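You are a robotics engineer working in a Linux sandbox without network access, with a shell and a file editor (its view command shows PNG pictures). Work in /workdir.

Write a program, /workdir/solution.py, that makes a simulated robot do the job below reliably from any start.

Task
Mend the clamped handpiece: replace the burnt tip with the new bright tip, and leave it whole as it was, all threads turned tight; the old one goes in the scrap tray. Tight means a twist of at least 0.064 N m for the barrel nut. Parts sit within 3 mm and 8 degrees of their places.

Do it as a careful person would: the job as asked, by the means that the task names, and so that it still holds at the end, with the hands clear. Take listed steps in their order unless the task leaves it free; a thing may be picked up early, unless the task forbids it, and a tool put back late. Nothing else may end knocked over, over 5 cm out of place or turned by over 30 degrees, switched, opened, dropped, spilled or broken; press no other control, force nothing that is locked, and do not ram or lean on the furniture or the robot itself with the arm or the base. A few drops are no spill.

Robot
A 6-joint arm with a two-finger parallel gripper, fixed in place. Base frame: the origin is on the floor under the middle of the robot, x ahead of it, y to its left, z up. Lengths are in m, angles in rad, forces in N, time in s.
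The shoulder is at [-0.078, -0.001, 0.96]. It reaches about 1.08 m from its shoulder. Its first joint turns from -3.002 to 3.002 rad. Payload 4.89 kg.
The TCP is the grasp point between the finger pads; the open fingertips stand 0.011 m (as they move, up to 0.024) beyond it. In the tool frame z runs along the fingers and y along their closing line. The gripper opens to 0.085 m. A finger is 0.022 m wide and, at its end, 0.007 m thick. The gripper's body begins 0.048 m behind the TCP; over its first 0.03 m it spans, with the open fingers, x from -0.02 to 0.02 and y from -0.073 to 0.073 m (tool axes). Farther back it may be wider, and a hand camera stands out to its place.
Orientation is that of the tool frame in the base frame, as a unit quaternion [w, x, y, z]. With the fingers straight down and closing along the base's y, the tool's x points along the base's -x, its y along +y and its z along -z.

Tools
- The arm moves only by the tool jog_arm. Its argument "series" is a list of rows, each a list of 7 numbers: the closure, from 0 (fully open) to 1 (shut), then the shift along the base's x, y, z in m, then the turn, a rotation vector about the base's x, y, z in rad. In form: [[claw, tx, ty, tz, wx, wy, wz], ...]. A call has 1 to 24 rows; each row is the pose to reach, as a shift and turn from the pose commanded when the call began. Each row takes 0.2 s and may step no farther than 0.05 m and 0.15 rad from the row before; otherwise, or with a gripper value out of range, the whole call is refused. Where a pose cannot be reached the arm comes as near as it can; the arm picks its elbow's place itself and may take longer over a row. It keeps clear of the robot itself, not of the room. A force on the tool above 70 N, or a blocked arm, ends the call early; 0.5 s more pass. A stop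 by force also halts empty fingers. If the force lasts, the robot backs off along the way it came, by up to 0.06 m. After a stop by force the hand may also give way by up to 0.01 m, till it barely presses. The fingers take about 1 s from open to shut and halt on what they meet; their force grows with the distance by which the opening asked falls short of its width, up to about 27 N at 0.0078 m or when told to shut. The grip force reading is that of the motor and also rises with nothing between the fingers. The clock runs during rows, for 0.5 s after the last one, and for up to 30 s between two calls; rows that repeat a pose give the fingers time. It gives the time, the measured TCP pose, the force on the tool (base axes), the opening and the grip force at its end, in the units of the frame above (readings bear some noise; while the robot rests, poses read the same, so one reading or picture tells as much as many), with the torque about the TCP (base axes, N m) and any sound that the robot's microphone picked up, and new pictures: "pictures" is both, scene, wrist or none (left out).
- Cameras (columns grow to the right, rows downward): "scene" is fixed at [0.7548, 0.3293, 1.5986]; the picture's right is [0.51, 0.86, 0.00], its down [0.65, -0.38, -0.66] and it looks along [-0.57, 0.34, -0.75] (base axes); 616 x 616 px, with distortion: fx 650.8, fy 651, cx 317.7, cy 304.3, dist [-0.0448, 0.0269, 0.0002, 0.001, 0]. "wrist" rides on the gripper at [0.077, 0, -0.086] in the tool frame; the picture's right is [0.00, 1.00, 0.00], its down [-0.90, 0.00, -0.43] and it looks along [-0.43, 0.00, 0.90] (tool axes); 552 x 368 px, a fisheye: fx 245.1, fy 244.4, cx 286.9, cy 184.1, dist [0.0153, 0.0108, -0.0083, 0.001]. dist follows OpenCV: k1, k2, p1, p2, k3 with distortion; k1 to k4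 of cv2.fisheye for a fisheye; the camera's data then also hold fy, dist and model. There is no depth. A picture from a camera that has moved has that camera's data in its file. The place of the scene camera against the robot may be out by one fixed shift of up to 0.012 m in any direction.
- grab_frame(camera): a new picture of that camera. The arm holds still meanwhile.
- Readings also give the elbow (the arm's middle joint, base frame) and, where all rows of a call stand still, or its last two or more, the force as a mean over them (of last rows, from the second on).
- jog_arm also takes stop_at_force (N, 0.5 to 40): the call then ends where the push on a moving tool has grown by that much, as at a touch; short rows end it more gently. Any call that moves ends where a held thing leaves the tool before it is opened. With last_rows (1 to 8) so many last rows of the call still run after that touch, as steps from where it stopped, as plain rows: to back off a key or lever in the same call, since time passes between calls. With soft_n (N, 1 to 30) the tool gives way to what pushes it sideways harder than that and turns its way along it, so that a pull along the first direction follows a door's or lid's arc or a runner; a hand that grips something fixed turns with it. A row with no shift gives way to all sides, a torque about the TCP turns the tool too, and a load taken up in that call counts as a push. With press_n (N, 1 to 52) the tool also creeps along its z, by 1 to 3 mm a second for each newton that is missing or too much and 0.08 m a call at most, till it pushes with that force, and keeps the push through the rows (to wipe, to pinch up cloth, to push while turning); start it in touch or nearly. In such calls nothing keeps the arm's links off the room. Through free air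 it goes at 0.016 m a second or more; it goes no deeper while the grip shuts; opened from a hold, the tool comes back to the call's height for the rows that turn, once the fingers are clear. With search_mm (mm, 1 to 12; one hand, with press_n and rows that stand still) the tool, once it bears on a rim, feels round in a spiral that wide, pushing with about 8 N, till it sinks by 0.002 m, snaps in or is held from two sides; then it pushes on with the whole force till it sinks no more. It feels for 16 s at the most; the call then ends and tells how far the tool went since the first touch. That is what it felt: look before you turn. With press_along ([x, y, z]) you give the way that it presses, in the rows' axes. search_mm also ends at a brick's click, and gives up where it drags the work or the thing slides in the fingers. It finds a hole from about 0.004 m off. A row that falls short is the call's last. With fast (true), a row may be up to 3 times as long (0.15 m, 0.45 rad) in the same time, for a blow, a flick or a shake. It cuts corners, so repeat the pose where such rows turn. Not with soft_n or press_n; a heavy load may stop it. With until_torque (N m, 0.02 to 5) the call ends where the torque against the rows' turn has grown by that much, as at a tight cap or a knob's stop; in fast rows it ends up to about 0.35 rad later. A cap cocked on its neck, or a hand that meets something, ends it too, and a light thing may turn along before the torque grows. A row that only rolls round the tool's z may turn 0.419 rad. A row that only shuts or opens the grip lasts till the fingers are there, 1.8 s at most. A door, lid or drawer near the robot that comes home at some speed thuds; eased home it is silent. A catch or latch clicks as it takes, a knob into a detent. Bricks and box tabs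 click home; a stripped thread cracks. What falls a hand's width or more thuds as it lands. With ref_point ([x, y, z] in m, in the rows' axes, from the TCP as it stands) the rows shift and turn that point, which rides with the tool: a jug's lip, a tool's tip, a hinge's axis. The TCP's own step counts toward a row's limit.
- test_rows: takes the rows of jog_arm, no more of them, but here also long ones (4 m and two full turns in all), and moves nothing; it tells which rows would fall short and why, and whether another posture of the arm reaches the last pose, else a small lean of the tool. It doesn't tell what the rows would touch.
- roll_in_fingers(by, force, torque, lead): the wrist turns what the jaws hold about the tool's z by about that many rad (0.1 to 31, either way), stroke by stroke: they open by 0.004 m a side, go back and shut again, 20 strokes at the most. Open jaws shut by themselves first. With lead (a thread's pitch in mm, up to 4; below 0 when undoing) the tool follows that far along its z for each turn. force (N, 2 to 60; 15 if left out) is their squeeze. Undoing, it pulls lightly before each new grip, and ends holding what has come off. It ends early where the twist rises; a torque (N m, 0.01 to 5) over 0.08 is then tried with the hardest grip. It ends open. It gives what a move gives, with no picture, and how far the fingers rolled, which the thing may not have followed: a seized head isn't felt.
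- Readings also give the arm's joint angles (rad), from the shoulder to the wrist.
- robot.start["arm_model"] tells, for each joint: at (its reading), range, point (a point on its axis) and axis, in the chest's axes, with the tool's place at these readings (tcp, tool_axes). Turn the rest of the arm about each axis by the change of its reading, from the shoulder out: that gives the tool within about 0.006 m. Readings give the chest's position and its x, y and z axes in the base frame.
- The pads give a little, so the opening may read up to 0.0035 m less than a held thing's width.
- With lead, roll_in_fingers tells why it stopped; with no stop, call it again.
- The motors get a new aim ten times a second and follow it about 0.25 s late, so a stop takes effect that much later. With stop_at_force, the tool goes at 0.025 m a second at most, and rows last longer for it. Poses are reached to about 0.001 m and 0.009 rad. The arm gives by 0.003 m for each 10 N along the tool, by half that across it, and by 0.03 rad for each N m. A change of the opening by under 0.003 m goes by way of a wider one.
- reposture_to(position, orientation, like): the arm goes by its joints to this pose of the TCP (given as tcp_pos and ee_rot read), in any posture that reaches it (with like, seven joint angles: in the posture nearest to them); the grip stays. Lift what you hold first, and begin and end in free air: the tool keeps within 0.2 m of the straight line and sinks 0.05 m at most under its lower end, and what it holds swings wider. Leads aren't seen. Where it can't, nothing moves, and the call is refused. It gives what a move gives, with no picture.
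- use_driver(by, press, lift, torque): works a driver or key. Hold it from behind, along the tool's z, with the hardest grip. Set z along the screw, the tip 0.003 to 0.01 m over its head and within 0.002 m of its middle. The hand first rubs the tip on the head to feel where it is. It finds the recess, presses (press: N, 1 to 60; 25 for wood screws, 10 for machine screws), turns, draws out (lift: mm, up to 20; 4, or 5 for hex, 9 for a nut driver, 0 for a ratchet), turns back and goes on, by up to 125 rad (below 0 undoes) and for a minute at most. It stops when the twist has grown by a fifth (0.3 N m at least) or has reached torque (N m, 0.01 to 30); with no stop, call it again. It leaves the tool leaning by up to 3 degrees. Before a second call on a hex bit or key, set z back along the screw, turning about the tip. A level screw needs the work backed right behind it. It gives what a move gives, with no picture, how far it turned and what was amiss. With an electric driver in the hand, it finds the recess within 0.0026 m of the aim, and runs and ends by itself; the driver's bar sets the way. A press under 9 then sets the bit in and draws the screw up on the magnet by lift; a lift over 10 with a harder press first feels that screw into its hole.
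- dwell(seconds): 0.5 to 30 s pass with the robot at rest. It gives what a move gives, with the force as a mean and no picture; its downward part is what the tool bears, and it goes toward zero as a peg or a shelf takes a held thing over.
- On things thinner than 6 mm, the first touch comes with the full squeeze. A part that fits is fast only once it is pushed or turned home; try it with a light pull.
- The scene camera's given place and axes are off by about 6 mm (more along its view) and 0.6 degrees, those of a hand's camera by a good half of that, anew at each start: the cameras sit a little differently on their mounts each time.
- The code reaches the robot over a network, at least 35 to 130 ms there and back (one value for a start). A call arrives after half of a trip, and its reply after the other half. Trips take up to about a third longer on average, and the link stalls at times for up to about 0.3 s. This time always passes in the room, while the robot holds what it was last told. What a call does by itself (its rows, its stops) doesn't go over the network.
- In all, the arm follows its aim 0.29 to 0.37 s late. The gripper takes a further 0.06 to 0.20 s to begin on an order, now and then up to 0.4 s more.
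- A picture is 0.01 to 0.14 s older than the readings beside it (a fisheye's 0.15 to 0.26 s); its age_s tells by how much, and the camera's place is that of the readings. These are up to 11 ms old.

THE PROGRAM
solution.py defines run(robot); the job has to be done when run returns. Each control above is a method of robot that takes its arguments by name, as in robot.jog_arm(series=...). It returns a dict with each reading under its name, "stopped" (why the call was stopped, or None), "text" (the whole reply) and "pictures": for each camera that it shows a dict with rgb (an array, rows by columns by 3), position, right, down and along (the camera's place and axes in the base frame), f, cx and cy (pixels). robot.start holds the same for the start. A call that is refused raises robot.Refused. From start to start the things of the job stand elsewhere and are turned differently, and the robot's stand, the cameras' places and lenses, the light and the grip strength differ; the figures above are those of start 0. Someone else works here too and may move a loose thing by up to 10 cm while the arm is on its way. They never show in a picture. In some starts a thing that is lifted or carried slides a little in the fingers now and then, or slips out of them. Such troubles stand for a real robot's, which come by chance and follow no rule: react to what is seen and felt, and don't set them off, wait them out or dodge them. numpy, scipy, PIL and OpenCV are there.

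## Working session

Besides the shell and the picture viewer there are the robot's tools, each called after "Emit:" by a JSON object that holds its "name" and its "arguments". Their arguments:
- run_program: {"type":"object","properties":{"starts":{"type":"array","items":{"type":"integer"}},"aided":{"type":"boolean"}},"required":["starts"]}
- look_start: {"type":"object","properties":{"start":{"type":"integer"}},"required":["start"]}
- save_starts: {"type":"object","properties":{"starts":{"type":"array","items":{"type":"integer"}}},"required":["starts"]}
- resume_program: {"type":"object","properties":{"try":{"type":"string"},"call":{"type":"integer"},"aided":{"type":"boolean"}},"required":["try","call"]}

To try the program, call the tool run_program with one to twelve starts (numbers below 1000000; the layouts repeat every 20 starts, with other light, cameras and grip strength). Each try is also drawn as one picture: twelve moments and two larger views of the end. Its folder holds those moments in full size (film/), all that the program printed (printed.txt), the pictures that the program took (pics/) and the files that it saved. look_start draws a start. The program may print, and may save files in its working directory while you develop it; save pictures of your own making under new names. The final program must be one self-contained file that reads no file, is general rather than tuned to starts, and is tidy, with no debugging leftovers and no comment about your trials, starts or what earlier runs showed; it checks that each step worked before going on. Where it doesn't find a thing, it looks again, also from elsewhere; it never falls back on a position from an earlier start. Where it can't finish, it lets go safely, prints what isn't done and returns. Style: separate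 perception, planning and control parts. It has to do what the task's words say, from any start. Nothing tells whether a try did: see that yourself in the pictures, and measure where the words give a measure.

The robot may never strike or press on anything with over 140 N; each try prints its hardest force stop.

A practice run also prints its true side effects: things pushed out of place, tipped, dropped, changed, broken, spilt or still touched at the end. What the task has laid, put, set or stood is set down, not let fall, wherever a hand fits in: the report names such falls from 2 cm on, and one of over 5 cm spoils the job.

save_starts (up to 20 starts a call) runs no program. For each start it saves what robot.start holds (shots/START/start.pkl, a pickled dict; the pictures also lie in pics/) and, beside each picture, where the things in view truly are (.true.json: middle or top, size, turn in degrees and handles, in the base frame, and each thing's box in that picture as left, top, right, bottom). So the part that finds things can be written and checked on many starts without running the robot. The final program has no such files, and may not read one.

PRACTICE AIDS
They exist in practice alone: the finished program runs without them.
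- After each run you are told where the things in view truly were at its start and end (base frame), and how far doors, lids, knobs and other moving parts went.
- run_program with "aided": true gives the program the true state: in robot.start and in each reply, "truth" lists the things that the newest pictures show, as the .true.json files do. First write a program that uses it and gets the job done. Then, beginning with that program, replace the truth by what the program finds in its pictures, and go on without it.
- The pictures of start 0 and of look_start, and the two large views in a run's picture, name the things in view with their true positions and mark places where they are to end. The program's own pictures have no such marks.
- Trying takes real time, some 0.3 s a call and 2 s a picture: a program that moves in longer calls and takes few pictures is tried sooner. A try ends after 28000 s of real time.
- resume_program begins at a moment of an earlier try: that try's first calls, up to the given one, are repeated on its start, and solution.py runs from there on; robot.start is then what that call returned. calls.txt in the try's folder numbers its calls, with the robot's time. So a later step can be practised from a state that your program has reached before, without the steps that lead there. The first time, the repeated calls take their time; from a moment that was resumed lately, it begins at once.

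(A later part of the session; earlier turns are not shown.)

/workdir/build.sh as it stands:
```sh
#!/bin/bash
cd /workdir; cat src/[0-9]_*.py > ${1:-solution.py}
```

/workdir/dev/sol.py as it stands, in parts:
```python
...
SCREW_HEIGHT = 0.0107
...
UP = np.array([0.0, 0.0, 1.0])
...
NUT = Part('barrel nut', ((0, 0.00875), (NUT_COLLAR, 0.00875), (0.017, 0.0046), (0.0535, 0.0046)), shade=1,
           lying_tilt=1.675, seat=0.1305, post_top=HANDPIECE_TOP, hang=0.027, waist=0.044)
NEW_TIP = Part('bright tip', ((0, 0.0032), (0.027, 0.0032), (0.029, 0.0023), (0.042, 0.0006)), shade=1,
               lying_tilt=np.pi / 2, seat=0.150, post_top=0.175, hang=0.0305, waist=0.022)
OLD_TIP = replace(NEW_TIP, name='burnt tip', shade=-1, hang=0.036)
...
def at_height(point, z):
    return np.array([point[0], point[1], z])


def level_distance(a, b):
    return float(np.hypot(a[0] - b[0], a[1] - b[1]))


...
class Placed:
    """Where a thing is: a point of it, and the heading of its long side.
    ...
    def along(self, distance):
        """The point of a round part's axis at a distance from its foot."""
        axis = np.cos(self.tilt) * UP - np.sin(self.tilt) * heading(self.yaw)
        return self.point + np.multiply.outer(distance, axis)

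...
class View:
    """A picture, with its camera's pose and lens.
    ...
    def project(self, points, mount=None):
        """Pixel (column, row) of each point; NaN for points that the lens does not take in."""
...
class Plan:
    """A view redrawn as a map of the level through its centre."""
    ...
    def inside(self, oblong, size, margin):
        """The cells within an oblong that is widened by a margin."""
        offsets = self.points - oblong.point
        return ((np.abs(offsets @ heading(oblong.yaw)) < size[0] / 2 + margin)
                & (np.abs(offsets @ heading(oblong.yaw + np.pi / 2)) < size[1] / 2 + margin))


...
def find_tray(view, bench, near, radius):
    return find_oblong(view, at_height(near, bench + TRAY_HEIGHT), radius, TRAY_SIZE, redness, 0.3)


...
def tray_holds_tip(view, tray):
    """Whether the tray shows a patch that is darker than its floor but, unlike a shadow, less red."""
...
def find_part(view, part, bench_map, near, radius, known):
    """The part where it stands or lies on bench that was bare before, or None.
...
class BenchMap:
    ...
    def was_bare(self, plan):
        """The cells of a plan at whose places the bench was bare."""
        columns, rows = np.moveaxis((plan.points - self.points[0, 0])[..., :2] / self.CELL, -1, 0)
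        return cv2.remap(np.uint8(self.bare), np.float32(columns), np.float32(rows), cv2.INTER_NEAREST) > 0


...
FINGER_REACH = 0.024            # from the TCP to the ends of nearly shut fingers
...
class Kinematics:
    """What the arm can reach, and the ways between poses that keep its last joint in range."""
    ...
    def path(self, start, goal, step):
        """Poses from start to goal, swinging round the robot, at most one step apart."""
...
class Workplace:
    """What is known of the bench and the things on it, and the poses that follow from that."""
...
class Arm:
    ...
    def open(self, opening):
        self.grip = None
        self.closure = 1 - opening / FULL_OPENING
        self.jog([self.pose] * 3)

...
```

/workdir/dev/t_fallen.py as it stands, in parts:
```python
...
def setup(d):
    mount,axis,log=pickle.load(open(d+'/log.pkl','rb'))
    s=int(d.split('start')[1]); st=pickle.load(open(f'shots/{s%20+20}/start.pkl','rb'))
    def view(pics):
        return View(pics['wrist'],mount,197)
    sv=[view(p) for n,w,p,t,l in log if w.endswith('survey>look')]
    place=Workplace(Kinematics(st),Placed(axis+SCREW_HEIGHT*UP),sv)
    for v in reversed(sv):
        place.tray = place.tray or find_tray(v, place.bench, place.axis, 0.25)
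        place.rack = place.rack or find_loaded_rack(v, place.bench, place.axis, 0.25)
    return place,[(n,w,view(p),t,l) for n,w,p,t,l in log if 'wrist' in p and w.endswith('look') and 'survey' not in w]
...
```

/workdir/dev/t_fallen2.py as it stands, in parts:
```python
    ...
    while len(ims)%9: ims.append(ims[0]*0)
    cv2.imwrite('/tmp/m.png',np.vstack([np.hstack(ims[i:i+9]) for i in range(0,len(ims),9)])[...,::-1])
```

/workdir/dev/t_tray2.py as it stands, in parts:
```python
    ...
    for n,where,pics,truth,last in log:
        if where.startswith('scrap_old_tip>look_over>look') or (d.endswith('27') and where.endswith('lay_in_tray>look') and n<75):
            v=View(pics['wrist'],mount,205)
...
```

Emit:
{"name": "run_program", "arguments": {"starts": [20,21,22,25,26,29,32,37], "aided": true}}

```text
start 20: the program ran to its end; ended at 580 s after 236 calls; force stops 0; side effects: none; picture: runs/025_start20/film.png
truly, at the start (base frame, m): bright tip middle [0.438, 0.602, 0.79], turned 58.0 degrees; barrel nut middle [0.41, 0.679, 0.913], turned 45.0 degrees; burnt tip middle [0.41, 0.679, 0.931], turned 45.0 degrees; scrap top [0.538, 0.646, 0.764], turned 114.0 degrees
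truly, at the end (base frame, m): bright tip middle [0.362, 0.801, 0.763], turned -125.0 degrees; barrel nut middle [0.298, 0.663, 0.787], turned -18.0 degrees; burnt tip middle [0.414, 0.503, 0.763], turned -34.0 degrees; scrap top [0.538, 0.646, 0.764], turned 114.0 degrees; charger plug middle [0.286, 0.774, 0.802], turned -135.0 degrees; scrap tray middle [0.538, 0.646, 0.769], turned 114.0 degrees; tip rack middle [0.426, 0.584, 0.77], turned 58.0 degrees; dead board middle [0.396, 0.849, 0.761], turned -129.0 degrees; donor board middle [0.445, 0.898, 0.761], turned -132.0 degrees; charger cord middle [0.304, 0.945, 0.78]; white usb-a plug middle [0.415, 0.982, 0.764], turned -162.0 degrees
INJECT burnt tip lying [-0.    -0.182  0.037] after call 73
Note: the burnt tip slipped out of the fingers.
INJECT bright tip lying [-0.065  0.099  0.054] after call 184
Note: the bright tip slipped out of the fingers.
Stopped: the bright tip could not be found and picked up.
Not done: bringing the burnt tip, which got lost, to the tray; fitting the bright tip; screwing the barrel nut tight.

start 21: the program ran to its end; ended at 1016 s after 370 calls; force stops 0; side effects: none; picture: runs/025_start21/film.png
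truly, at the start (base frame, m): bright tip middle [0.53, 0.111, 0.79], turned 7.0 degrees; barrel nut middle [0.57, 0.19, 0.913], turned 0.0 degrees; scrap top [0.615, 0.064, 0.764], turned 133.0 degrees
truly, at the end (base frame, m): barrel nut middle [0.57, 0.19, 0.913], turned 72.0 degrees; burnt tip middle [0.68, 0.262, 0.763], turned -107.0 degrees; scrap top [0.615, 0.064, 0.764], turned 133.0 degrees; charger plug middle [0.55, 0.345, 0.802], turned 180.0 degrees; tip rack middle [0.508, 0.109, 0.77], turned 7.0 degrees; scrap tray middle [0.615, 0.064, 0.769], turned 133.0 degrees; dead board middle [0.68, 0.32, 0.761], turned -174.0 degrees; donor board middle [0.75, 0.32, 0.761], turned -177.0 degrees; charger cord middle [0.683, 0.453, 0.78]; white usb-a plug middle [0.788, 0.4, 0.764], turned 153.0 degrees; phone cell middle [0.86, 0.31, 0.763], turned 176.0 degrees
INJECT burnt tip lying [0.12  0.085 0.105] after call 73
Note: the burnt tip slipped out of the fingers.
INJECT bright tip lying [0.112 0.076 0.033] after call 119
Note: the bright tip slipped out of the fingers.
INJECT barrel nut lying [ 0.17  -0.071  0.032] after call 289
Note: the barrel nut slipped out of the fingers.
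Done: the bright tip is fitted, the nut is tight and the burnt tip is in the tray.

start 22: the program ran to its end; ended at 908 s after 456 calls; force stops 0; side effects: it old was dropped, not set down; picture: runs/025_start22/film.png
truly, at the start (base frame, m): bright tip middle [0.734, 0.037, 0.79], turned 0.0 degrees; barrel nut middle [0.72, 0.19, 0.913], turned 0.0 degrees; burnt tip middle [0.72, 0.19, 0.931], turned 0.0 degrees; scrap top [0.804, 0.176, 0.764], turned -100.0 degrees; charger plug middle [0.7, 0.345, 0.802], turned 180.0 degrees
truly, at the end (base frame, m): bright tip middle [0.866, 0.167, 0.763], turned 80.0 degrees; barrel nut middle [0.836, 0.066, 0.787], turned 138.0 degrees; burnt tip middle [0.647, 0.279, 0.763], turned -166.0 degrees; scrap top [0.805, 0.175, 0.764], turned -101.0 degrees; scrap tray middle [0.805, 0.175, 0.769], turned -101.0 degrees; charger plug middle [0.7, 0.345, 0.802], turned -180.0 degrees; dead board middle [0.83, 0.32, 0.761], turned -174.0 degrees; donor board middle [0.9, 0.32, 0.761], turned -177.0 degrees; phone cell middle [1.01, 0.31, 0.763], turned 176.0 degrees; tip rack middle [0.712, 0.036, 0.77], turned -1.0 degrees; white usb-a plug middle [0.938, 0.4, 0.764], turned 153.0 degrees; charger cord middle [0.833, 0.453, 0.779]; phone cell middle [1.08, 0.315, 0.763], turned 176.0 degrees; cleaning rag middle [0.974, 0.452, 0.764]; wire offcut middle [1.023, 0.455, 0.764], turned -180.0 degrees
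INJECT burnt tip lying [-0.09   0.093  0.037] after call 74
Note: the burnt tip slipped out of the fingers.
Note: the burnt tip slipped out of the fingers.
INJECT bright tip lying [0.128 0.083 0.033] after call 295
Note: the bright tip slipped out of the fingers.
Note: the bright tip slipped out of the fingers.
Note: the bright tip slipped out of the fingers.
Stopped: the bright tip could not be found and picked up.
Not done: bringing the burnt tip, which got lost, to the tray; fitting the bright tip; screwing the barrel nut tight.

start 25: the program ran to its end; ended at 1007 s after 380 calls; force stops 0; side effects: none; picture: runs/025_start25/film.png
truly, at the start (base frame, m): bright tip middle [0.599, 0.087, 0.79], turned 7.0 degrees; barrel nut middle [0.62, 0.24, 0.913], turned 0.0 degrees; burnt tip middle [0.62, 0.24, 0.931], turned 0.0 degrees; scrap top [0.706, 0.201, 0.764], turned 127.0 degrees
truly, at the end (base frame, m): bright tip middle [0.62, 0.24, 0.931], turned 33.0 degrees; barrel nut middle [0.62, 0.24, 0.913], turned 77.0 degrees; burnt tip middle [0.702, 0.203, 0.767], turned 100.0 degrees; scrap top [0.706, 0.202, 0.764], turned 127.0 degrees; charger plug middle [0.6, 0.395, 0.802], turned 180.0 degrees; scrap tray middle [0.706, 0.202, 0.769], turned 127.0 degrees; tip rack middle [0.577, 0.084, 0.77], turned 7.0 degrees; dead board middle [0.73, 0.37, 0.761], turned -174.0 degrees; donor board middle [0.8, 0.37, 0.761], turned -177.0 degrees; charger cord middle [0.733, 0.503, 0.78]; white usb-a plug middle [0.838, 0.45, 0.764], turned 153.0 degrees; phone cell middle [0.91, 0.36, 0.763], turned 176.0 degrees
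INJECT burnt tip lying [ 0.158 -0.141  0.037] after call 74
Note: the burnt tip slipped out of the fingers.
INJECT bright tip lying [ 0.126 -0.109  0.033] after call 202
Note: the bright tip slipped out of the fingers.
INJECT barrel nut lying [0.18  0.009 0.031] after call 301
Note: the barrel nut slipped out of the fingers.
Done: the bright tip is fitted, the nut is tight and the burnt tip is in the tray.

start 26: the program ran to its end; ended at 1010 s after 381 calls; force stops 0; side effects: none; picture: runs/025_start26/film.png
truly, at the start (base frame, m): bright tip middle [0.648, 0.181, 0.79], turned 33.0 degrees; barrel nut middle [0.57, 0.24, 0.913], turned 0.0 degrees; burnt tip middle [0.57, 0.24, 0.931], turned 0.0 degrees; scrap top [0.655, 0.278, 0.764], turned 18.0 degrees; tip rack middle [0.629, 0.169, 0.77], turned 33.0 degrees; scrap tray middle [0.655, 0.278, 0.769], turned 18.0 degrees; charger plug middle [0.55, 0.395, 0.802], turned 180.0 degrees
truly, at the end (base frame, m): bright tip middle [0.57, 0.24, 0.931], turned -57.0 degrees; barrel nut middle [0.57, 0.24, 0.913], turned 37.0 degrees; burnt tip middle [0.657, 0.277, 0.767], turned 169.0 degrees; scrap top [0.656, 0.278, 0.764], turned 17.0 degrees; charger plug middle [0.55, 0.395, 0.802], turned 180.0 degrees; scrap tray middle [0.656, 0.278, 0.769], turned 17.0 degrees; tip rack middle [0.628, 0.169, 0.77], turned 33.0 degrees; dead board middle [0.68, 0.37, 0.761], turned -174.0 degrees; donor board middle [0.75, 0.37, 0.761], turned -177.0 degrees; charger cord middle [0.683, 0.503, 0.78]; white usb-a plug middle [0.788, 0.45, 0.764], turned 153.0 degrees; phone cell middle [0.86, 0.36, 0.763], turned 176.0 degrees
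INJECT burnt tip lying [ 0.194 -0.02   0.037] after call 72
Note: the burnt tip slipped out of the fingers.
INJECT bright tip lying [0.201 0.004 0.034] after call 198
Note: the bright tip slipped out of the fingers.
INJECT barrel nut lying [ 0.16  -0.11   0.031] after call 304
Note: the barrel nut slipped out of the fingers.
Done: the bright tip is fitted, the nut is tight and the burnt tip is in the tray.

start 29: the program ran to its end; ended at 1108 s after 427 calls; force stops 0; side effects: none; picture: runs/025_start29/film.png
truly, at the start (base frame, m): bright tip middle [0.684, 0.106, 0.79], turned 20.0 degrees; barrel nut middle [0.72, 0.19, 0.913], turned 0.0 degrees; scrap top [0.76, 0.117, 0.764], turned 4.0 degrees
truly, at the end (base frame, m): barrel nut middle [0.72, 0.19, 0.913], turned -149.0 degrees; burnt tip middle [0.76, 0.118, 0.767], turned 4.0 degrees; scrap top [0.76, 0.117, 0.764], turned 4.0 degrees; charger plug middle [0.7, 0.345, 0.802], turned 180.0 degrees; scrap tray middle [0.76, 0.117, 0.769], turned 4.0 degrees; tip rack middle [0.664, 0.099, 0.77], turned 20.0 degrees; dead board middle [0.828, 0.319, 0.761], turned -177.0 degrees; donor board middle [0.9, 0.32, 0.761], turned -177.0 degrees; charger cord middle [0.833, 0.453, 0.78]; white usb-a plug middle [0.938, 0.4, 0.764], turned 153.0 degrees; phone cell middle [1.01, 0.31, 0.763], turned 176.0 degrees
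INJECT burnt tip lying [0.036 0.11  0.045] after call 73
Note: the burnt tip slipped out of the fingers.
INJECT bright tip lying [-0.013 -0.168  0.033] after call 262
Note: the bright tip slipped out of the fingers.
INJECT barrel nut lying [0.051 0.115 0.045] after call 352
Note: the barrel nut slipped out of the fingers.
Done: the bright tip is fitted, the nut is tight and the burnt tip is in the tray.

start 32: the program ran to its end; ended at 579 s after 240 calls; force stops 0; side effects: none; picture: runs/025_start32/film.png
truly, at the start (base frame, m): bright tip middle [0.456, 0.57, 0.79], turned 43.0 degrees; barrel nut middle [0.375, 0.644, 0.913], turned 45.0 degrees; burnt tip middle [0.375, 0.644, 0.931], turned 45.0 degrees; scrap top [0.437, 0.719, 0.764], turned 72.0 degrees
truly, at the end (base frame, m): bright tip middle [0.449, 0.48, 0.763], turned -102.0 degrees; barrel nut middle [0.539, 0.644, 0.787], turned 117.0 degrees; burnt tip middle [0.37, 0.502, 0.763], turned -166.0 degrees; scrap top [0.437, 0.719, 0.764], turned 72.0 degrees; scrap tray middle [0.437, 0.719, 0.769], turned 72.0 degrees; charger plug middle [0.251, 0.739, 0.802], turned -135.0 degrees; dead board middle [0.36, 0.813, 0.761], turned -129.0 degrees; donor board middle [0.41, 0.863, 0.761], turned -132.0 degrees; tip rack middle [0.44, 0.555, 0.77], turned 43.0 degrees; phone cell middle [0.495, 0.933, 0.763], turned -139.0 degrees; white usb-a plug middle [0.38, 0.947, 0.764], turned -162.0 degrees; charger cord middle [0.268, 0.91, 0.78]; phone cell middle [0.541, 0.987, 0.763], turned -139.0 degrees; cleaning rag middle [0.369, 1.009, 0.764]; wire offcut middle [0.401, 1.046, 0.764], turned -135.0 degrees
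INJECT burnt tip lying [-0.004 -0.144  0.037] after call 71
Note: the burnt tip slipped out of the fingers.
INJECT bright tip lying [ 0.078 -0.165  0.034] after call 191
Note: the bright tip slipped out of the fingers.
Stopped: the bright tip could not be found and picked up.
Not done: bringing the burnt tip, which got lost, to the tray; fitting the bright tip; screwing the barrel nut tight.

start 37: the program ran to its end; ended at 1034 s after 392 calls; force stops 0; side effects: none; picture: runs/025_start37/film.png
truly, at the start (base frame, m): bright tip middle [0.763, 0.113, 0.79], turned -8.0 degrees; barrel nut middle [0.77, 0.24, 0.913], turned 0.0 degrees; scrap top [0.852, 0.196, 0.764], turned 118.0 degrees
truly, at the end (base frame, m): barrel nut middle [0.77, 0.24, 0.913], turned -79.0 degrees; burnt tip middle [0.851, 0.194, 0.767], turned -62.0 degrees; scrap top [0.852, 0.196, 0.764], turned 118.0 degrees; charger plug middle [0.75, 0.395, 0.802], turned 180.0 degrees; scrap tray middle [0.852, 0.196, 0.769], turned 118.0 degrees; tip rack middle [0.741, 0.116, 0.77], turned -8.0 degrees; dead board middle [0.88, 0.37, 0.761], turned -174.0 degrees; donor board middle [0.95, 0.37, 0.761], turned -177.0 degrees; charger cord middle [0.883, 0.504, 0.78]; white usb-a plug middle [0.988, 0.451, 0.764], turned 153.0 degrees; phone cell middle [1.06, 0.36, 0.763], turned 176.0 degrees
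INJECT burnt tip lying [-0.09  -0.142  0.037] after call 78
Note: the burnt tip slipped out of the fingers.
INJECT bright tip lying [-0.086 -0.098  0.033] after call 193
Note: the bright tip slipped out of the fingers.
INJECT barrel nut lying [ 0.112 -0.142  0.032] after call 315
Note: the barrel nut slipped out of the fingers.
Done: the bright tip is fitted, the nut is tight and the burnt tip is in the tray.
```

```bash
cd /workdir && sed -i 's/j7 (\\S+) ?(.\*)/j7 (\\S+) (?:g\\S+)? ?(.*)/' dev/summ.py && python dev/summ.py runs/025_* | cut -c1-1500; for s in 21 20 32; do echo == $s; grep " PIC " runs/025_start$s/trace.txt | sed -n '11,45p' | awk '{print $1,$2}' | sed 's/>views_about//; s/>look_over>look//' | awk '{n=split($2,a,">"); printf "%s:%s>%s ", $1, a[n-1], a[n]}'; echo; done
```

```text
025_start20 c17.6 R-15.2 R-15.2 R-8.9(off z0.9227) f0.7879 c6.6 c4.0 c6.1 !![183 _drop>approach z0.815 w0.0066 stopped in row 17: the force on the tool changed b] c4.1
025_start21 c17.5 R-15.2 R-15.2 R-8.9(off z0.9241) f0.7896 c6.3 !![72 _drop>approach z0.865 w0.0058 the forearm leant on something, up to 78 N hardest] SOUND[74] 1 c6.5 c3.9 f0.7892 c5.9 S[168](z0.9036 w0.0059 [-2.8, -0.1, -31.4] ) S[177](z0.9037 w0.0059 [-2.4, -0.3, -30.1] ) S[186](z0.9035 w0.0059 [-2.9, -0.1, -30.8] ) f0.7858 c6.1 S[238](z0.9297 w0.0058 [-0.3, 0.4, -0.4] None) S[239](z0.9296 w0.0058 [0.0, 1.3, -0.1] ) c5.8 f0.9412 c17.5 c12.9 f0.7858 c9.3 S[345](z0.9305 w0.0087 [0.1, 0.1, -0.5] ) c17.5 R18.3 R18.3 R1.2(tq z0.9131)
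025_start22 c17.5 R-15.2 R-15.7 R-9.4(off z0.9232) f0.7884 c5.9 c4.1 f0.7836 c6.4 SOUND[134] d c4.3 c6.6 c4.0 f0.7836 c6.1 c4.1 f0.7838 c6.0 c4.1 !![398 take_hold>approach z0.801 w0.0279 stopped in row 19: the force on the tool changed b]
025_start25 c18.0 R-15.2 R-15.2 R-8.9(off z0.9244) f0.7886 c6.4 c4.0 f0.7840 c5.8 f0.7887 c6.7 c3.9 f0.7860 c6.0 S[251](z0.9286 w0.0061 [-0.7, 0.9, -1.1] None) S[252](z0.9287 w0.0061 [0.6, -0.3, 0.1] ) c5.9 f0.9417 c17.8 c12.8 f0.7860 c9.3 S[355](z0.9317 w0.0087 [1.5, 0.2, -17.6] ) c17.7 R18.3 R18.3 R1.4(tq z0.9123)
025_start26 c17.9 R-15.2 R-15.2 R-8.9(off z0.9231) f0.7883 c6.5 c4.1 f0.7836 c5.8 f0.7881 c6.4 c4.2 f0.7861 c6.0 S[248](z0.9286 w0.0061 [0.1, 0.9, -0.3] None) S[249](z0.9286 w0.0061 [0.2, -1.0, 0.0] ) c5.9 f0.9402 c18.0 c13.0 f0.7859 c8.8 S[354](z0.9309 w0.0087 [0.5, -0.3, -2.9] ) c18.0 R18.3 R18.3 R0.7(tq z0.9130)
025_start29 c17.7 R-15.2 R-15.2 R-8.9(off z0.9222) f0.7876 c6.5 !![72 _drop>approach z0.805 w0.0061 stopped in row 20: the force on the tool changed b] c3.9 !![143 take_hold>approach z0.813 w0.0291 stopped in row 17: the force on the tool changed b] f0.7854 c6.5 f0.7899 c6.1 c4.1 f0.7837 c6.7 S[306](z0.9214 w0.0059 [0.2, 0.7, -0.3] None) S[307](z0.9215 w0.0059 [0.4, 1.4, 0.0] ) c6.7 f0.9396 c17.6 !![351 _drop>approach z0.805 w0.0176 stopped in row 19: the force on the tool changed b] c12.9 f0.7853 c8.9 S[399](z0.9257 w0.0088 [0.1, -0.1, 0.0] ) c17.9 R18.3 R18.3 R0.7(tq z0.9131)
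025_start32 c17.6 R-15.2 R-15.2 R-8.9(off z0.9239) f0.7885 c6.3 c3.5 c6.4 c3.9
025_start37 c17.4 R-15.2 R-15.2 R-8.9(off z0.9223) f0.7882 c6.3 c4.1 f0.7838 c6.0 f0.7885 c6.0 c4.1 f0.7837 c4.0 f0.7836 c6.0 S[260](z0.9212 w0.0058 [-0.2, 0.7, -0.2] None) S[261](z0.9210 w0.0058 [-0.2, 1.6, 0.0] ) c5.9 f0.9399 c17.0 c12.8 f0.7846 c9.1 S[364](z0.9238 w0.009 [0.9, -0.3, -29.4] ) c18.1 R18.3 R18.3 R0.7(tq z0.9136)
== 21
90:locate_tray>locate 94:locate_tray>locate 97:locate_tray>locate 100:locate_part>locate 105:pick_up>look 141:locate_part>locate 144:locate_part>locate 150:pick_up>look 193:fit>put_aside 211:locate_part>locate 217:pick_up>look 269:locate_part>locate 274:pick_up>look 309:locate_part>locate 312:locate_part>locate 318:pick_up>look 
== 20
90:locate_tray>locate 94:locate_tray>locate 97:locate_tray>locate 108:locate_part>locate 113:pick_up>look 117:locate_part>locate 122:pick_up>look 128:pick_up>look 132:locate_part>locate 135:locate_part>locate 140:pick_up>look 144:locate_part>locate 149:pick_up>look 153:locate_part>locate 156:locate_part>locate 161:pick_up>look 165:locate_part>locate 170:pick_up>look 203:locate_part>locate 206:locate_part>locate 209:locate_part>locate 213:locate_part>locate 216:locate_part>locate 219:locate_part>locate 222:>debug_look 225:>debug_look 228:>debug_look 232:>debug_look 235:>debug_look 236:debug_look>look_at_scene 
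== 32
88:locate_tray>locate 92:locate_tray>locate 95:locate_tray>locate 107:locate_part>locate 110:locate_part>locate 115:pick_up>look 119:locate_part>locate 124:pick_up>look 131:pick_up>look 136:locate_part>locate 139:locate_part>locate 142:locate_part>locate 147:pick_up>look 153:pick_up>look 157:locate_part>locate 160:locate_part>locate 165:pick_up>look 169:locate_part>locate 174:pick_up>look 210:locate_part>locate 213:locate_part>locate 216:locate_part>locate 220:locate_part>locate 223:locate_part>locate 226:>debug_look 229:>debug_look 232:>debug_look 236:>debug_look 239:>debug_look 240:debug_look>look_at_scene 
```

```bash
cd /workdir && cat > dev/replay.py <<'EOF'
import sys,pickle,numpy as np,cv2,glob,time
sys.path.insert(0,'dev')
import sol
from sol import *
np.set_printoptions(precision=1,suppress=True,linewidth=200)
def mkview(pics,mount,last):
    v=View(pics['wrist'],mount)
    w,x,y,z=last['ee_rot']; R=Rotation.from_quat([x,y,z,w])
    v.blind_row=v.project(np.array(last['tcp_pos'])+R.apply([0.011,0,FINGER_REACH]))[1]-10
    return v
def setup(d):
    mount,axis,log=pickle.load(open(d+'/log.pkl','rb'))
    s=int(d.split('start')[1]); st=pickle.load(open(f'shots/{s%20+20}/start.pkl','rb'))
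    sv=[mkview(p,mount,l) for n,w,p,t,l in log if w.endswith('survey>look')]
    place=Workplace(Kinematics(st),Placed(axis+SCREW_HEIGHT*UP),sv)
    return place,{n:(w,mkview(p,mount,l),{x['name']:x for x in t or []},l) for n,w,p,t,l in log if 'wrist' in p and w.endswith('look') and 'survey' not in w}
def crop(v,c,z,r=0.05,cell=0.0004):
    return np.clip(Plan(v,at_height(c,z),r,cell).rgb,0,255).astype(np.uint8)
def mont(tiles,cols,path='/tmp/m.png'):
    while len(tiles)%cols: tiles.append(tiles[0]*0)
    cv2.imwrite(path,np.vstack([np.hstack(tiles[i:i+cols]) for i in range(0,len(tiles),cols)])[...,::-1])
def label(im,t):
    im=im.copy(); cv2.putText(im,t,(3,12),0,0.4,(255,255,0),1); return im
EOF
./build.sh dev/sol.py; cat > /tmp/t.py <<'EOF'
import sys; sys.path.insert(0,'dev')
from replay import *
tiles=[]
place,L=setup('runs/025_start21')
for n in (90,94,97): 
    w,v,T,l=L[n]; tr=find_tray(v,place.bench,place.tray.point,0.25); print(n,tr and tray_holds_tip(v,tr)); tiles.append(label(crop(v,place.tray.point,0.777),f'21 {n}'))
for d,part,ns in (('runs/025_start20',OLD_TIP,(108,113,117,122)),('runs/025_start20',NEW_TIP,(203,206)),('runs/025_start32',OLD_TIP,(107,110,115,124)),('runs/025_start32',NEW_TIP,(210,213))):
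    place,L=setup(d)
    for n in ns:
        w,v,T,l=L[n]; c=next(x[2][part.name]['centre'] for k,x in L.items() if k>=n and part.name in x[2])
        place.loose={NUT:Placed(at_height(next(x[2]['barrel nut']['centre'] for k,x in L.items() if k>60 and 'barrel nut' in x[2]),place.bench))}
        f=find_part(v,part,place.map,np.array(c),0.25,partial(place.covered,part))
        print(d,n,part.name,c,f and ((f.along(0.021)-c)*1000,np.degrees(f.yaw),f.tilt), T.get(part.name,{}).get('yaw'))
        im=crop(v,c,0.763); pl=Plan(v,at_height(c,0.763),0.05,0.0004); im[~place.map.was_bare(pl),2]//=2
        tiles.append(label(im,f'{d[-2:]} {n}'))
mont(tiles,5)
EOF
python /tmp/t.py
```

```text
90 False
94 False
97 True
runs/025_start20 108 burnt tip [0.414, 0.503, 0.763] (array([142.6, 114.6,   0.7]), np.float64(204.39521900413996), 1.5707963267948966) -34.0
runs/025_start20 113 burnt tip [0.414, 0.503, 0.763] (array([ 85.6, 125.2,   0.7]), np.float64(115.38916922410448), 1.5707963267948966) -34.0
runs/025_start20 117 burnt tip [0.414, 0.503, 0.763] (array([ 83.2, 127. ,   0.7]), np.float64(114.44876640772027), 1.5707963267948966) -34.0
runs/025_start20 122 burnt tip [0.414, 0.503, 0.763] (array([4.6, 1.9, 0.7]), np.float64(53.53191367557368), 1.5707963267948966) -34.0
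runs/025_start20 203 bright tip [0.362, 0.801, 0.763] None -125.0
runs/025_start20 206 bright tip [0.362, 0.801, 0.763] None -125.0
runs/025_start32 107 burnt tip [0.37, 0.502, 0.763] (array([107.8, 199.1,   0.5]), np.float64(71.68168862335455), 1.5707963267948966) -166.0
runs/025_start32 110 burnt tip [0.37, 0.502, 0.763] (array([ 25.5, 229.1,   0.5]), np.float64(72.2908974301136), 1.5707963267948966) -166.0
runs/025_start32 115 burnt tip [0.37, 0.502, 0.763] None -166.0
runs/025_start32 124 burnt tip [0.37, 0.502, 0.763] (array([ 25.8, 226.6,   0.5]), np.float64(71.82700157317252), 1.5707963267948966) -166.0
runs/025_start32 210 bright tip [0.449, 0.48, 0.763] None -102.0
runs/025_start32 213 bright tip [0.449, 0.48, 0.763] None -102.0
```

View /tmp/m.png

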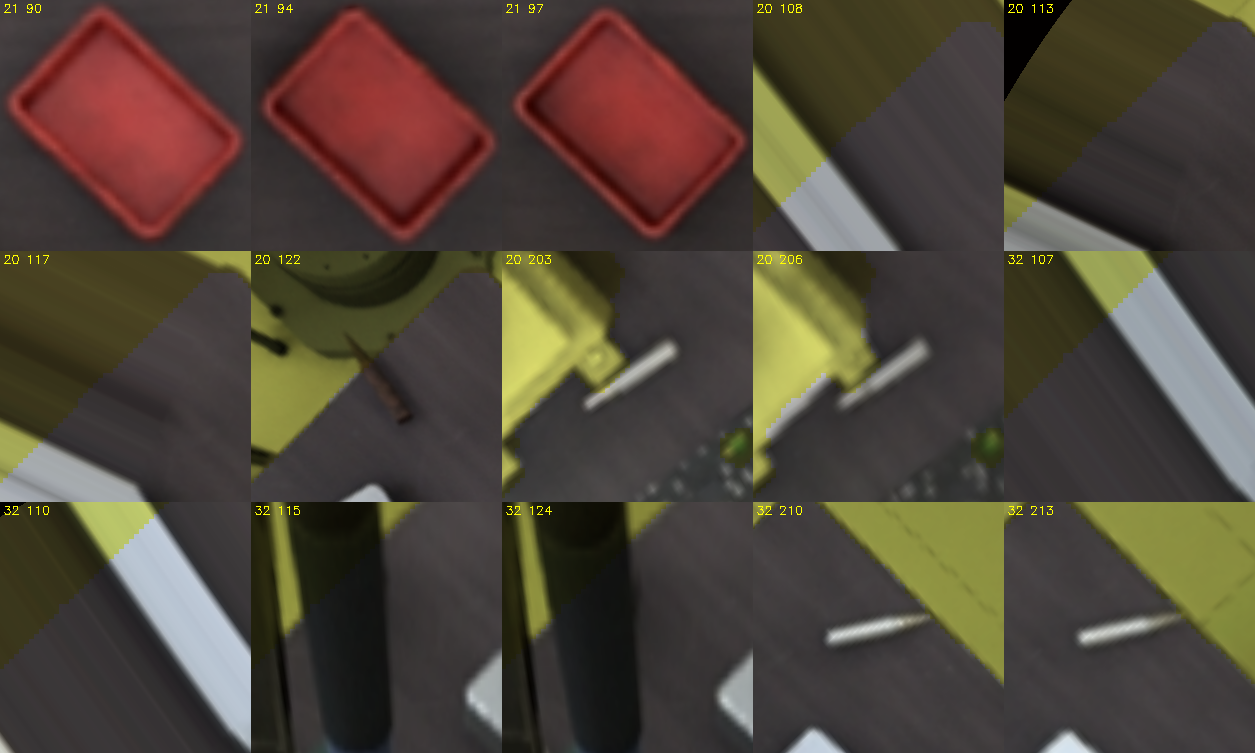

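```bash
cd /workdir && sed -n '122,136p;328,340p;368,380p' runs/025_start22/trace.txt | grep -v settle | sed "s/{'stop_at_force': /{/" | cut -c1-230; echo; sed -n '150,170p' runs/025_start21/trace.txt | grep -v settle | cut -c1-250
```

```text
122 scrap_old_tip>pick_up>take_hold>open  t395.3 p[0.6324, 0.2703, 0.8848] F[0.4, -0.05, 0.3] w0.0278 j7 -1.44 g0.1 
123 scrap_old_tip>pick_up>take_hold>approach {8} t400.1 p[0.633, 0.2721, 0.7865] F[0.5, -0.6, -0.9] w0.0278 j7 -1.436 g0.1 
126 scrap_old_tip>pick_up>take_hold>feel_down {2.5} t405.2 p[0.6324, 0.2723, 0.7836] F[0.6, -1.0, 1.0] w0.0278 j7 -1.436 g0.2 stopped in row 14: the force on the tool changed by as much as was asked; the commanded pose now lies on
127 scrap_old_tip>pick_up>take_hold>feel_down {2.5} t407.2 p[0.6324, 0.2723, 0.7836] F[-0.1, -0.8, 1.1] w0.0278 j7 -1.436 g0.0 stopped in row 7: the force on the tool changed by as much as was asked; the commanded pose now lies on
128 scrap_old_tip>pick_up>take_hold  t408.1 p[0.6324, 0.2722, 0.7849] F[-0.4, -0.5, -0.1] w0.0278 j7 -1.436 g0.1 
129 scrap_old_tip>pick_up>take_hold>close>open  t409.9 p[0.6324, 0.2722, 0.7849] F[-0.01, 0.27, -0.05] w0.0064 j7 -1.436 g5.8 
130 scrap_old_tip>pick_up>take_hold>close>ease>open  t411.1 p[0.6324, 0.2722, 0.7849] F[-0.09, -0.21, -0.07] w0.0099 j7 -1.436 g0.0 
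131 scrap_old_tip>pick_up>take_hold>close  t412.9 p[0.6324, 0.2722, 0.7849] F[-0.09, 0.05, -0.01] w0.0063 j7 -1.436 g35.7 
132 scrap_old_tip>pick_up>withdraw  t415.2 p[0.6326, 0.2731, 0.8136] F[-0.6, -0.2, -0.8] w0.0063 j7 -1.435 g35.8 
133 scrap_old_tip>pick_up>withdraw  t416.5 p[0.6314, 0.2714, 0.8842] F[0.0, -0.7, 0.1] w0.0001 j7 -1.438 g30.2 
134 scrap_old_tip>__exit__>minding_slips>open  t418.2 p[0.6314, 0.2714, 0.8842] F[0.08, 0.21, 0.13] w0.0142 j7 -1.438 g0.1 heard: thud
135 scrap_old_tip>locate_tray>locate>views_about>look_over>go_over>rise  t419.7 p[0.6297, 0.2722, 1.0387] F[0.5, -0.1, -0.1] w0.0142 j7 -1.435 g0.1 
136 scrap_old_tip>locate_tray>locate>views_about>look_over>go_over  t421.4 p[0.8013, 0.2236, 1.0374] F[0.6, 0.4, 0.0] w0.0142 j7 -1.548 g0.1 
328 fit_new_tip>fit>pick_up>take_hold>feel_down {2.5} t717.8 p[0.8539, 0.2613, 0.7836] F[-0.3, -0.5, 0.1] w0.0283 j7 -1.44 g0.1 stopped in row 12: the force on the tool changed by as much as was asked; the commanded pose now lies 
329 fit_new_tip>fit>pick_up>take_hold>feel_down {2.5} t719.4 p[0.8534, 0.2612, 0.7836] F[-0.4, -0.1, 0.5] w0.0283 j7 -1.447 g0.1 stopped in row 5: the force on the tool changed by as much as was asked; the commanded pose now lies 
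330 fit_new_tip>fit>pick_up>take_hold  t720.3 p[0.8532, 0.2615, 0.785] F[0.1, -0.2, -0.5] w0.0283 j7 -1.447 g0.0 
331 fit_new_tip>fit>pick_up>take_hold>close>open  t722.0 p[0.8537, 0.2621, 0.785] F[-0.09, 0.12, 0.0] w0.0061 j7 -1.445 g6.5 
332 fit_new_tip>fit>pick_up>take_hold>close>ease>open  t723.3 p[0.8537, 0.2621, 0.785] F[0.03, 0.11, 0.14] w0.0096 j7 -1.445 g0.1 
333 fit_new_tip>fit>pick_up>take_hold>close  t725.0 p[0.8537, 0.2621, 0.785] F[0.04, -0.12, 0.04] w0.0058 j7 -1.445 g35.8 
334 fit_new_tip>fit>pick_up>withdraw  t727.3 p[0.8535, 0.2615, 0.8158] F[-0.2, 0.2, 0.0] w0.0002 j7 -1.447 g18.7 
335 fit_new_tip>fit>__exit__>minding_slips>open  t729.0 p[0.8535, 0.2615, 0.8157] F[0.14, 0.04, -0.07] w0.0143 j7 -1.447 g0.1 
336 fit_new_tip>fit>grip_on_axis>go_over>rise  t730.7 p[0.8536, 0.2641, 1.0362] F[-0.5, 0.0, 0.7] w0.0143 j7 -1.443 g0.1 
337 fit_new_tip>fit>grip_on_axis>go_over  t733.9 p[0.7204, 0.1873, 1.0381] F[0.2, 0.4, -1.1] w0.0143 j7 -0.005 g0.1 
338 fit_new_tip>fit>grip_on_axis>take_hold>open  t735.5 p[0.7206, 0.1873, 1.038] F[-0.1, -0.07, 0.1] w0.0289 j7 -0.005 g0.1 
339 fit_new_tip>fit>grip_on_axis>take_hold>approach {8} t740.3 p[0.7194, 0.1901, 0.9406] F[-0.3, 0.2, 0.4] w0.0289 j7 0.002 g0.0 
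340 fit_new_tip>fit>grip_on_axis>take_hold>close>open  t742.0 p[0.7194, 0.1899, 0.9406] F[0.05, -0.55, -0.12] w0.0041 j7 0.002 g0.8 
368 fit_new_tip>fit>grip_on_axis>go_over  t788.9 p[0.7205, 0.1906, 1.0349] F[0.3, 1.3, -0.1] w0.014 j7 -0.005 g0.1 
369 fit_new_tip>fit>grip_on_axis>take_hold>open  t790.6 p[0.7196, 0.1912, 1.0351] F[-0.05, 0.12, 0.18] w0.0289 j7 -0.002 g0.1 
370 fit_new_tip>fit>grip_on_axis>take_hold>approach {8} t795.1 p[0.7197, 0.1905, 0.9412] F[0.3, -0.1, 0.6] w0.0289 j7 0.003 g0.1 
373 fit_new_tip>fit>grip_on_axis>take_hold>close>open  t798.7 p[0.7198, 0.1895, 0.9403] F[0.1, 0.37, -0.2] w0.0041 j7 0.003 g0.1 
374 fit_new_tip>fit>grip_on_axis>take_hold>open  t800.4 p[0.7198, 0.1895, 0.9403] F[0.05, -0.07, 0.22] w0.0279 j7 0.003 g0.0 
375 fit_new_tip>fit>grip_on_axis>take_hold>withdraw  t802.7 p[0.7202, 0.1887, 0.9709] F[-0.2, 0.3, 1.1] w0.0279 j7 0.003 g0.0 
376 fit_new_tip>fit>grip_on_axis>take_hold>withdraw  t804.0 p[0.7221, 0.1901, 1.041] F[0.1, 0.6, -0.6] w0.0279 j7 0.005 g0.2 
377 t_new_tip>fit>pick_up>locate_part>locate>views_about>look_over>go_over  t805.5 p[0.8646, 0.2523, 1.0352] F[-0.5, 0.6, -0.4] w0.0279 j7 0.066 g0.0 
378 fit_new_tip>fit>pick_up>locate_part>locate>views_about>look_over>look  t806.6 p[0.8647, 0.2521, 1.0347] F[-0.11, 0.07, 0.21] w0.0279 j7 0.065 g0.0 
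379 fit_new_tip>fit>pick_up>locate_part>locate>views_about>look_over>look PIC [('bright tip', [0.866, 0.167, 0.763], 80.0, 90), ('barrel nut', [0.836, 0.066, 0.787], 138.0, 0), ('burnt tip', [0.647, 0.279, 0.763], -166.0, 90), ('s
380 fit_new_tip>fit>pick_up>locate_part>locate>look_over>go_over  t810.2 p[0.8924, 0.1716, 1.0391] F[-0.5, -0.1, -0.4] w0.0279 j7 -0.035 g0.1 

150 fit_new_tip>fit>pick_up>look PIC [('bright tip', [0.677, 0.269, 0.768], 129.0, 104), ('barrel nut', [0.718, 0.127, 0.787], 87.0, 0), ('burnt tip', [0.681, 0.263, 0.763], -106.0, 90), ('scrap', [0.615, 0.064, 0.764], 133.0, None)]
151 fit_new_tip>fit>pick_up>take_hold>open  t429.2 p[0.6897, 0.3025, 0.8812] F[0.15, 0.34, 0.02] w0.0281 j7 -0.815 g0.0 hardest press of base, trunk or arm so far: 77 N stops so far: 1
152 fit_new_tip>fit>pick_up>take_hold>approach {'stop_at_force': 8} t433.9 p[0.6784, 0.2702, 0.7889] F[-0.5, 0.1, -0.3] w0.0281 j7 -0.857 g0.2 hardest press of base, trunk or arm so far: 77 N stops so far: 1
154 fit_new_tip>fit>pick_up>take_hold>feel_down {'stop_at_force': 2.5} t436.4 p[0.6761, 0.2689, 0.7891] F[-0.3, 0.3, 1.2] w0.0281 j7 -0.857 g0.3 hardest press of base, trunk or arm so far: 77 N stops so far: 1 stopped in row 5: the force on the tool 
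155 fit_new_tip>fit>pick_up>take_hold>feel_down {'stop_at_force': 2.5} t437.4 p[0.6765, 0.2694, 0.7892] F[0.0, 0.1, 0.5] w0.0281 j7 -0.855 g0.0 hardest press of base, trunk or arm so far: 77 N stops so far: 1 stopped in row 2: the force on the tool c
156 fit_new_tip>fit>pick_up>take_hold  t438.3 p[0.6765, 0.2694, 0.7898] F[-0.5, -0.3, 0.5] w0.0281 j7 -0.855 g0.1 hardest press of base, trunk or arm so far: 77 N stops so far: 1
157 fit_new_tip>fit>pick_up>take_hold>close>open  t440.0 p[0.6766, 0.2694, 0.7905] F[0.43, 0.18, 1.38] w0.0059 j7 -0.855 g7.2 hardest press of base, trunk or arm so far: 77 N stops so far: 1
158 fit_new_tip>fit>pick_up>take_hold>close>ease>open  t441.3 p[0.6764, 0.2697, 0.7904] F[-0.13, 0.78, 2.59] w0.0101 j7 -0.855 g0.1 hardest press of base, trunk or arm so far: 77 N stops so far: 1
159 fit_new_tip>fit>pick_up>take_hold>close  t443.1 p[0.6765, 0.2697, 0.7902] F[0.34, 0.39, 2.6] w0.0059 j7 -0.855 g41.0 hardest press of base, trunk or arm so far: 77 N stops so far: 1
160 fit_new_tip>fit>pick_up>withdraw  t445.3 p[0.6809, 0.2794, 0.817] F[0.1, -0.7, 0.3] w0.0059 j7 -0.845 g40.5 hardest press of base, trunk or arm so far: 77 N stops so far: 1
161 fit_new_tip>fit>pick_up>withdraw  t446.6 p[0.6896, 0.3037, 0.8842] F[0.3, -0.4, -0.1] w0.0059 j7 -0.817 g40.7 hardest press of base, trunk or arm so far: 77 N stops so far: 1
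162 fit_new_tip>fit>thread_on>go_over>rise  t448.2 p[0.6889, 0.3044, 1.0368] F[0.2, 0.3, -1.0] w0.0059 j7 -0.817 g40.7 hardest press of base, trunk or arm so far: 77 N stops so far: 1
163 fit_new_tip>fit>thread_on>go_over>rise  t449.4 p[0.6891, 0.3036, 1.0379] F[-0.4, -0.1, 0.0] w0.0059 j7 -0.951 g40.7 hardest press of base, trunk or arm so far: 77 N stops so far: 1
164 fit_new_tip>fit>thread_on>go_over  t451.9 p[0.5483, 0.1869, 1.0381] F[0.0, 0.1, -0.6] w0.0059 j7 0.002 g40.9 hardest press of base, trunk or arm so far: 77 N stops so far: 1
165 fit_new_tip>fit>thread_on>go_over  t454.6 p[0.5456, 0.1862, 1.037] F[0.8, -0.4, -1.3] w0.0059 j7 -0.003 g41.2 hardest press of base, trunk or arm so far: 77 N stops so far: 1
167 fit_new_tip>fit>thread_on>approach {'stop_at_force': 4} t459.1 p[0.5471, 0.187, 0.9635] F[0.1, -0.3, 0.1] w0.0059 j7 0.0 g40.6 hardest press of base, trunk or arm so far: 77 N stops so far: 1
168 fit_new_tip>fit>thread_on>search {'press_n': 5.5, 'search_mm': 4, 'press_along': [0, 0, -1]} t470.2 p[0.5424, 0.1862, 0.9036] F[-1.7, -0.12, 1.27] w0.0059 j7 -0.002 g40.6 the tool went since the first touch: [-0.0028, -0.0001, -0.0314] hardest pr
169 fit_new_tip>fit>thread_on>search {'seconds': 0.5} t471.3 p[0.5423, 0.1862, 0.9036] F[-0.01, -0.02, 0.31] w0.0059 j7 -0.002 g40.8 hardest press of base, trunk or arm so far: 77 N stops so far: 1
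170 fit_new_tip>fit>thread_on  t476.3 p[0.5419, 0.1855, 1.0119] F[0.9, 1.2, -0.1] w0.0059 j7 -0.002 g40.8 hardest press of base, trunk or arm so far: 77 N stops so far: 1
```

```bash
cd /workdir && cat > /tmp/t.py <<'EOF'
import sys; sys.path.insert(0,'dev')
from replay import *
np.set_printoptions(precision=2)
tiles=[]
for d in sorted(glob.glob('runs/025_*')+glob.glob('runs/023_*')):
    place,L=setup(d); seen=set(); rows=[]
    for n,(w,v,T,l) in L.items():
        t=T.get('burnt tip')
        if not t or t['centre'][2]>0.77 or t['tilt']<60: continue
        c=np.array(t['centre']); px=v.project(c)
        if not (px[1]<v.blind_row-10) or level_distance(c,v.position)>0.09: continue
        intray=c[2]>0.765; key=(intray,l['tcp_pos'][2]>0.95)
        if key in seen: continue
        seen.add(key)
        pl=Plan(v,c,0.03,0.0005); ax=Placed(c,np.radians(t['yaw']+90))
        best=None
        lg=np.log(pl.rgb+10)
        for yaw in np.radians(np.arange(0,180,5)):
            o=Placed(c,yaw); a=pl.inside(o,(0.024,0.003),0); b=pl.inside(o,(0.024,0.018),0)&~pl.inside(o,(0.03,0.011),0)
            dlt=lg[a].mean(0)-np.median(lg[b],axis=0)
            sc=np.abs(dlt).sum()
            if best is None or sc>best[0]: best=(sc,dlt,pl.rgb[a].mean(0),np.median(pl.rgb[b],axis=0))
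        _,dlt,a,b=best
        rows.append(f"{'tray' if intray else 'bench'} {'hi' if key[1] else 'lo'} tip{a.round().astype(int)} gr{b.round().astype(int)} dL{dlt.mean():.2f} dRG{dlt[0]-dlt[1]:.2f} dRB{dlt[0]-dlt[2]:.2f}")
        if not intray or (key[1] and len(tiles)<24): tiles.append(label(crop(v,c,c[2],0.04,0.0005),f'{d[5:8]} {d[-2:]} {n}'))
    print(d[5:],' | '.join(rows))
mont(tiles,8)
EOF
python /tmp/t.py
```

```text
023_start20 tray hi tip[78 52 47] gr[155  64  64] dL-0.36 dRG-0.44 dRB-0.37
023_start21 tray hi tip[67 40 36] gr[142  60  60] dL-0.48 dRG-0.35 dRB-0.27 | tray lo tip[62 43 38] gr[138  57  57] dL-0.44 dRG-0.49 dRB-0.39
023_start22 tray hi tip[74 42 37] gr[156  61  60] dL-0.47 dRG-0.37 dRB-0.30
023_start23 tray hi tip[63 37 36] gr[148  65  67] dL-0.59 dRG-0.32 dRB-0.26 | tray lo tip[62 41 40] gr[149  66  69] dL-0.55 dRG-0.42 dRB-0.35
023_start26 tray hi tip[82 50 46] gr[167  75  76] dL-0.48 dRG-0.30 dRB-0.23
023_start27 tray hi tip[74 45 43] gr[145  64  66] dL-0.42 dRG-0.33 dRB-0.25
023_start28 tray hi tip[81 46 41] gr[175  74  72] dL-0.53 dRG-0.31 dRB-0.23 | tray lo tip[63 44 39] gr[163  67  66] dL-0.56 dRG-0.50 dRB-0.40
023_start31 tray hi tip[77 44 43] gr[154  66  69] dL-0.47 dRG-0.29 dRB-0.24
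023_start33 tray hi tip[75 43 38] gr[162  64  63] dL-0.49 dRG-0.36 dRB-0.28
023_start34 tray hi tip[76 44 38] gr[176  71  68] dL-0.55 dRG-0.36 dRB-0.29
023_start36 tray hi tip[59 36 30] gr[134  51  49] dL-0.47 dRG-0.45 dRB-0.36 | tray lo tip[59 44 38] gr[153  61  59] dL-0.50 dRG-0.58 dRB-0.49
023_start39 tray hi tip[69 36 30] gr[154  63  59] dL-0.58 dRG-0.28 dRB-0.21 | tray lo tip[60 41 35] gr[159  62  59] dL-0.56 dRG-0.54 dRB-0.45
025_start20 bench hi tip[53 47 47] gr[59 54 53] dL-0.10 dRG0.03 dRB0.01 | bench lo tip[54 44 40] gr[55 50 52] dL-0.12 dRG0.08 dRB0.18
025_start21 bench hi tip[97 93 89] gr[52 47 48] dL0.39 dRG-0.02 dRB0.03 | bench lo tip[42 38 37] gr[79 76 74] dL-0.54 dRG0.05 dRB0.05
025_start22 bench hi tip[59 50 46] gr[65 60 61] dL-0.16 dRG0.07 dRB0.15 | bench lo tip[58 48 44] gr[61 57 59] dL-0.15 dRG0.11 dRB0.21
025_start25 bench hi tip[60 53 52] gr[69 68 72] dL-0.21 dRG0.10 dRB0.16 | bench lo tip[48 41 38] gr[48 46 49] dL-0.11 dRG0.10 dRB0.20 | tray hi tip[66 40 38] gr[133  59  61] dL-0.45 dRG-0.31 dRB-0.23 | tray lo tip[58 43 40] gr[135  60  63] dL-0.47 dRG-0.48 dRB-0.39
025_start26 bench hi tip[67 58 54] gr[72 70 72] dL-0.16 dRG0.09 dRB0.17 | bench lo tip[55 48 43] gr[57 55 55] dL-0.12 dRG0.10 dRB0.18 | tray hi tip[81 51 47] gr[159  72  72] dL-0.43 dRG-0.32 dRB-0.25
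025_start29 bench hi tip[40 32 28] gr[48 43 41] dL-0.23 dRG0.08 dRB0.16 | bench lo tip[46 37 32] gr[48 44 44] dL-0.15 dRG0.10 dRB0.20 | tray hi tip[52 29 25] gr[132  52  49] dL-0.61 dRG-0.39 dRB-0.31 | tray lo tip[45 31 26] gr[122  48  46] dL-0.56 dRG-0.53 dRB-0.43
025_start32 bench hi tip[57 49 46] gr[59 55 57] dL-0.11 dRG0.08 dRB0.16 | bench lo tip[54 44 39] gr[53 50 52] dL-0.11 dRG0.12 dRB0.25
025_start37 bench hi tip[50 45 42] gr[62 61 62] dL-0.26 dRG0.08 dRB0.15 | bench lo tip[54 48 43] gr[62 61 63] dL-0.22 dRG0.10 dRB0.20 | tray hi tip[63 40 35] gr[141  63  63] dL-0.54 dRG-0.34 dRB-0.24 | tray lo tip[59 43 38] gr[145  66  65] dL-0.55 dRG-0.47 dRB-0.37
```

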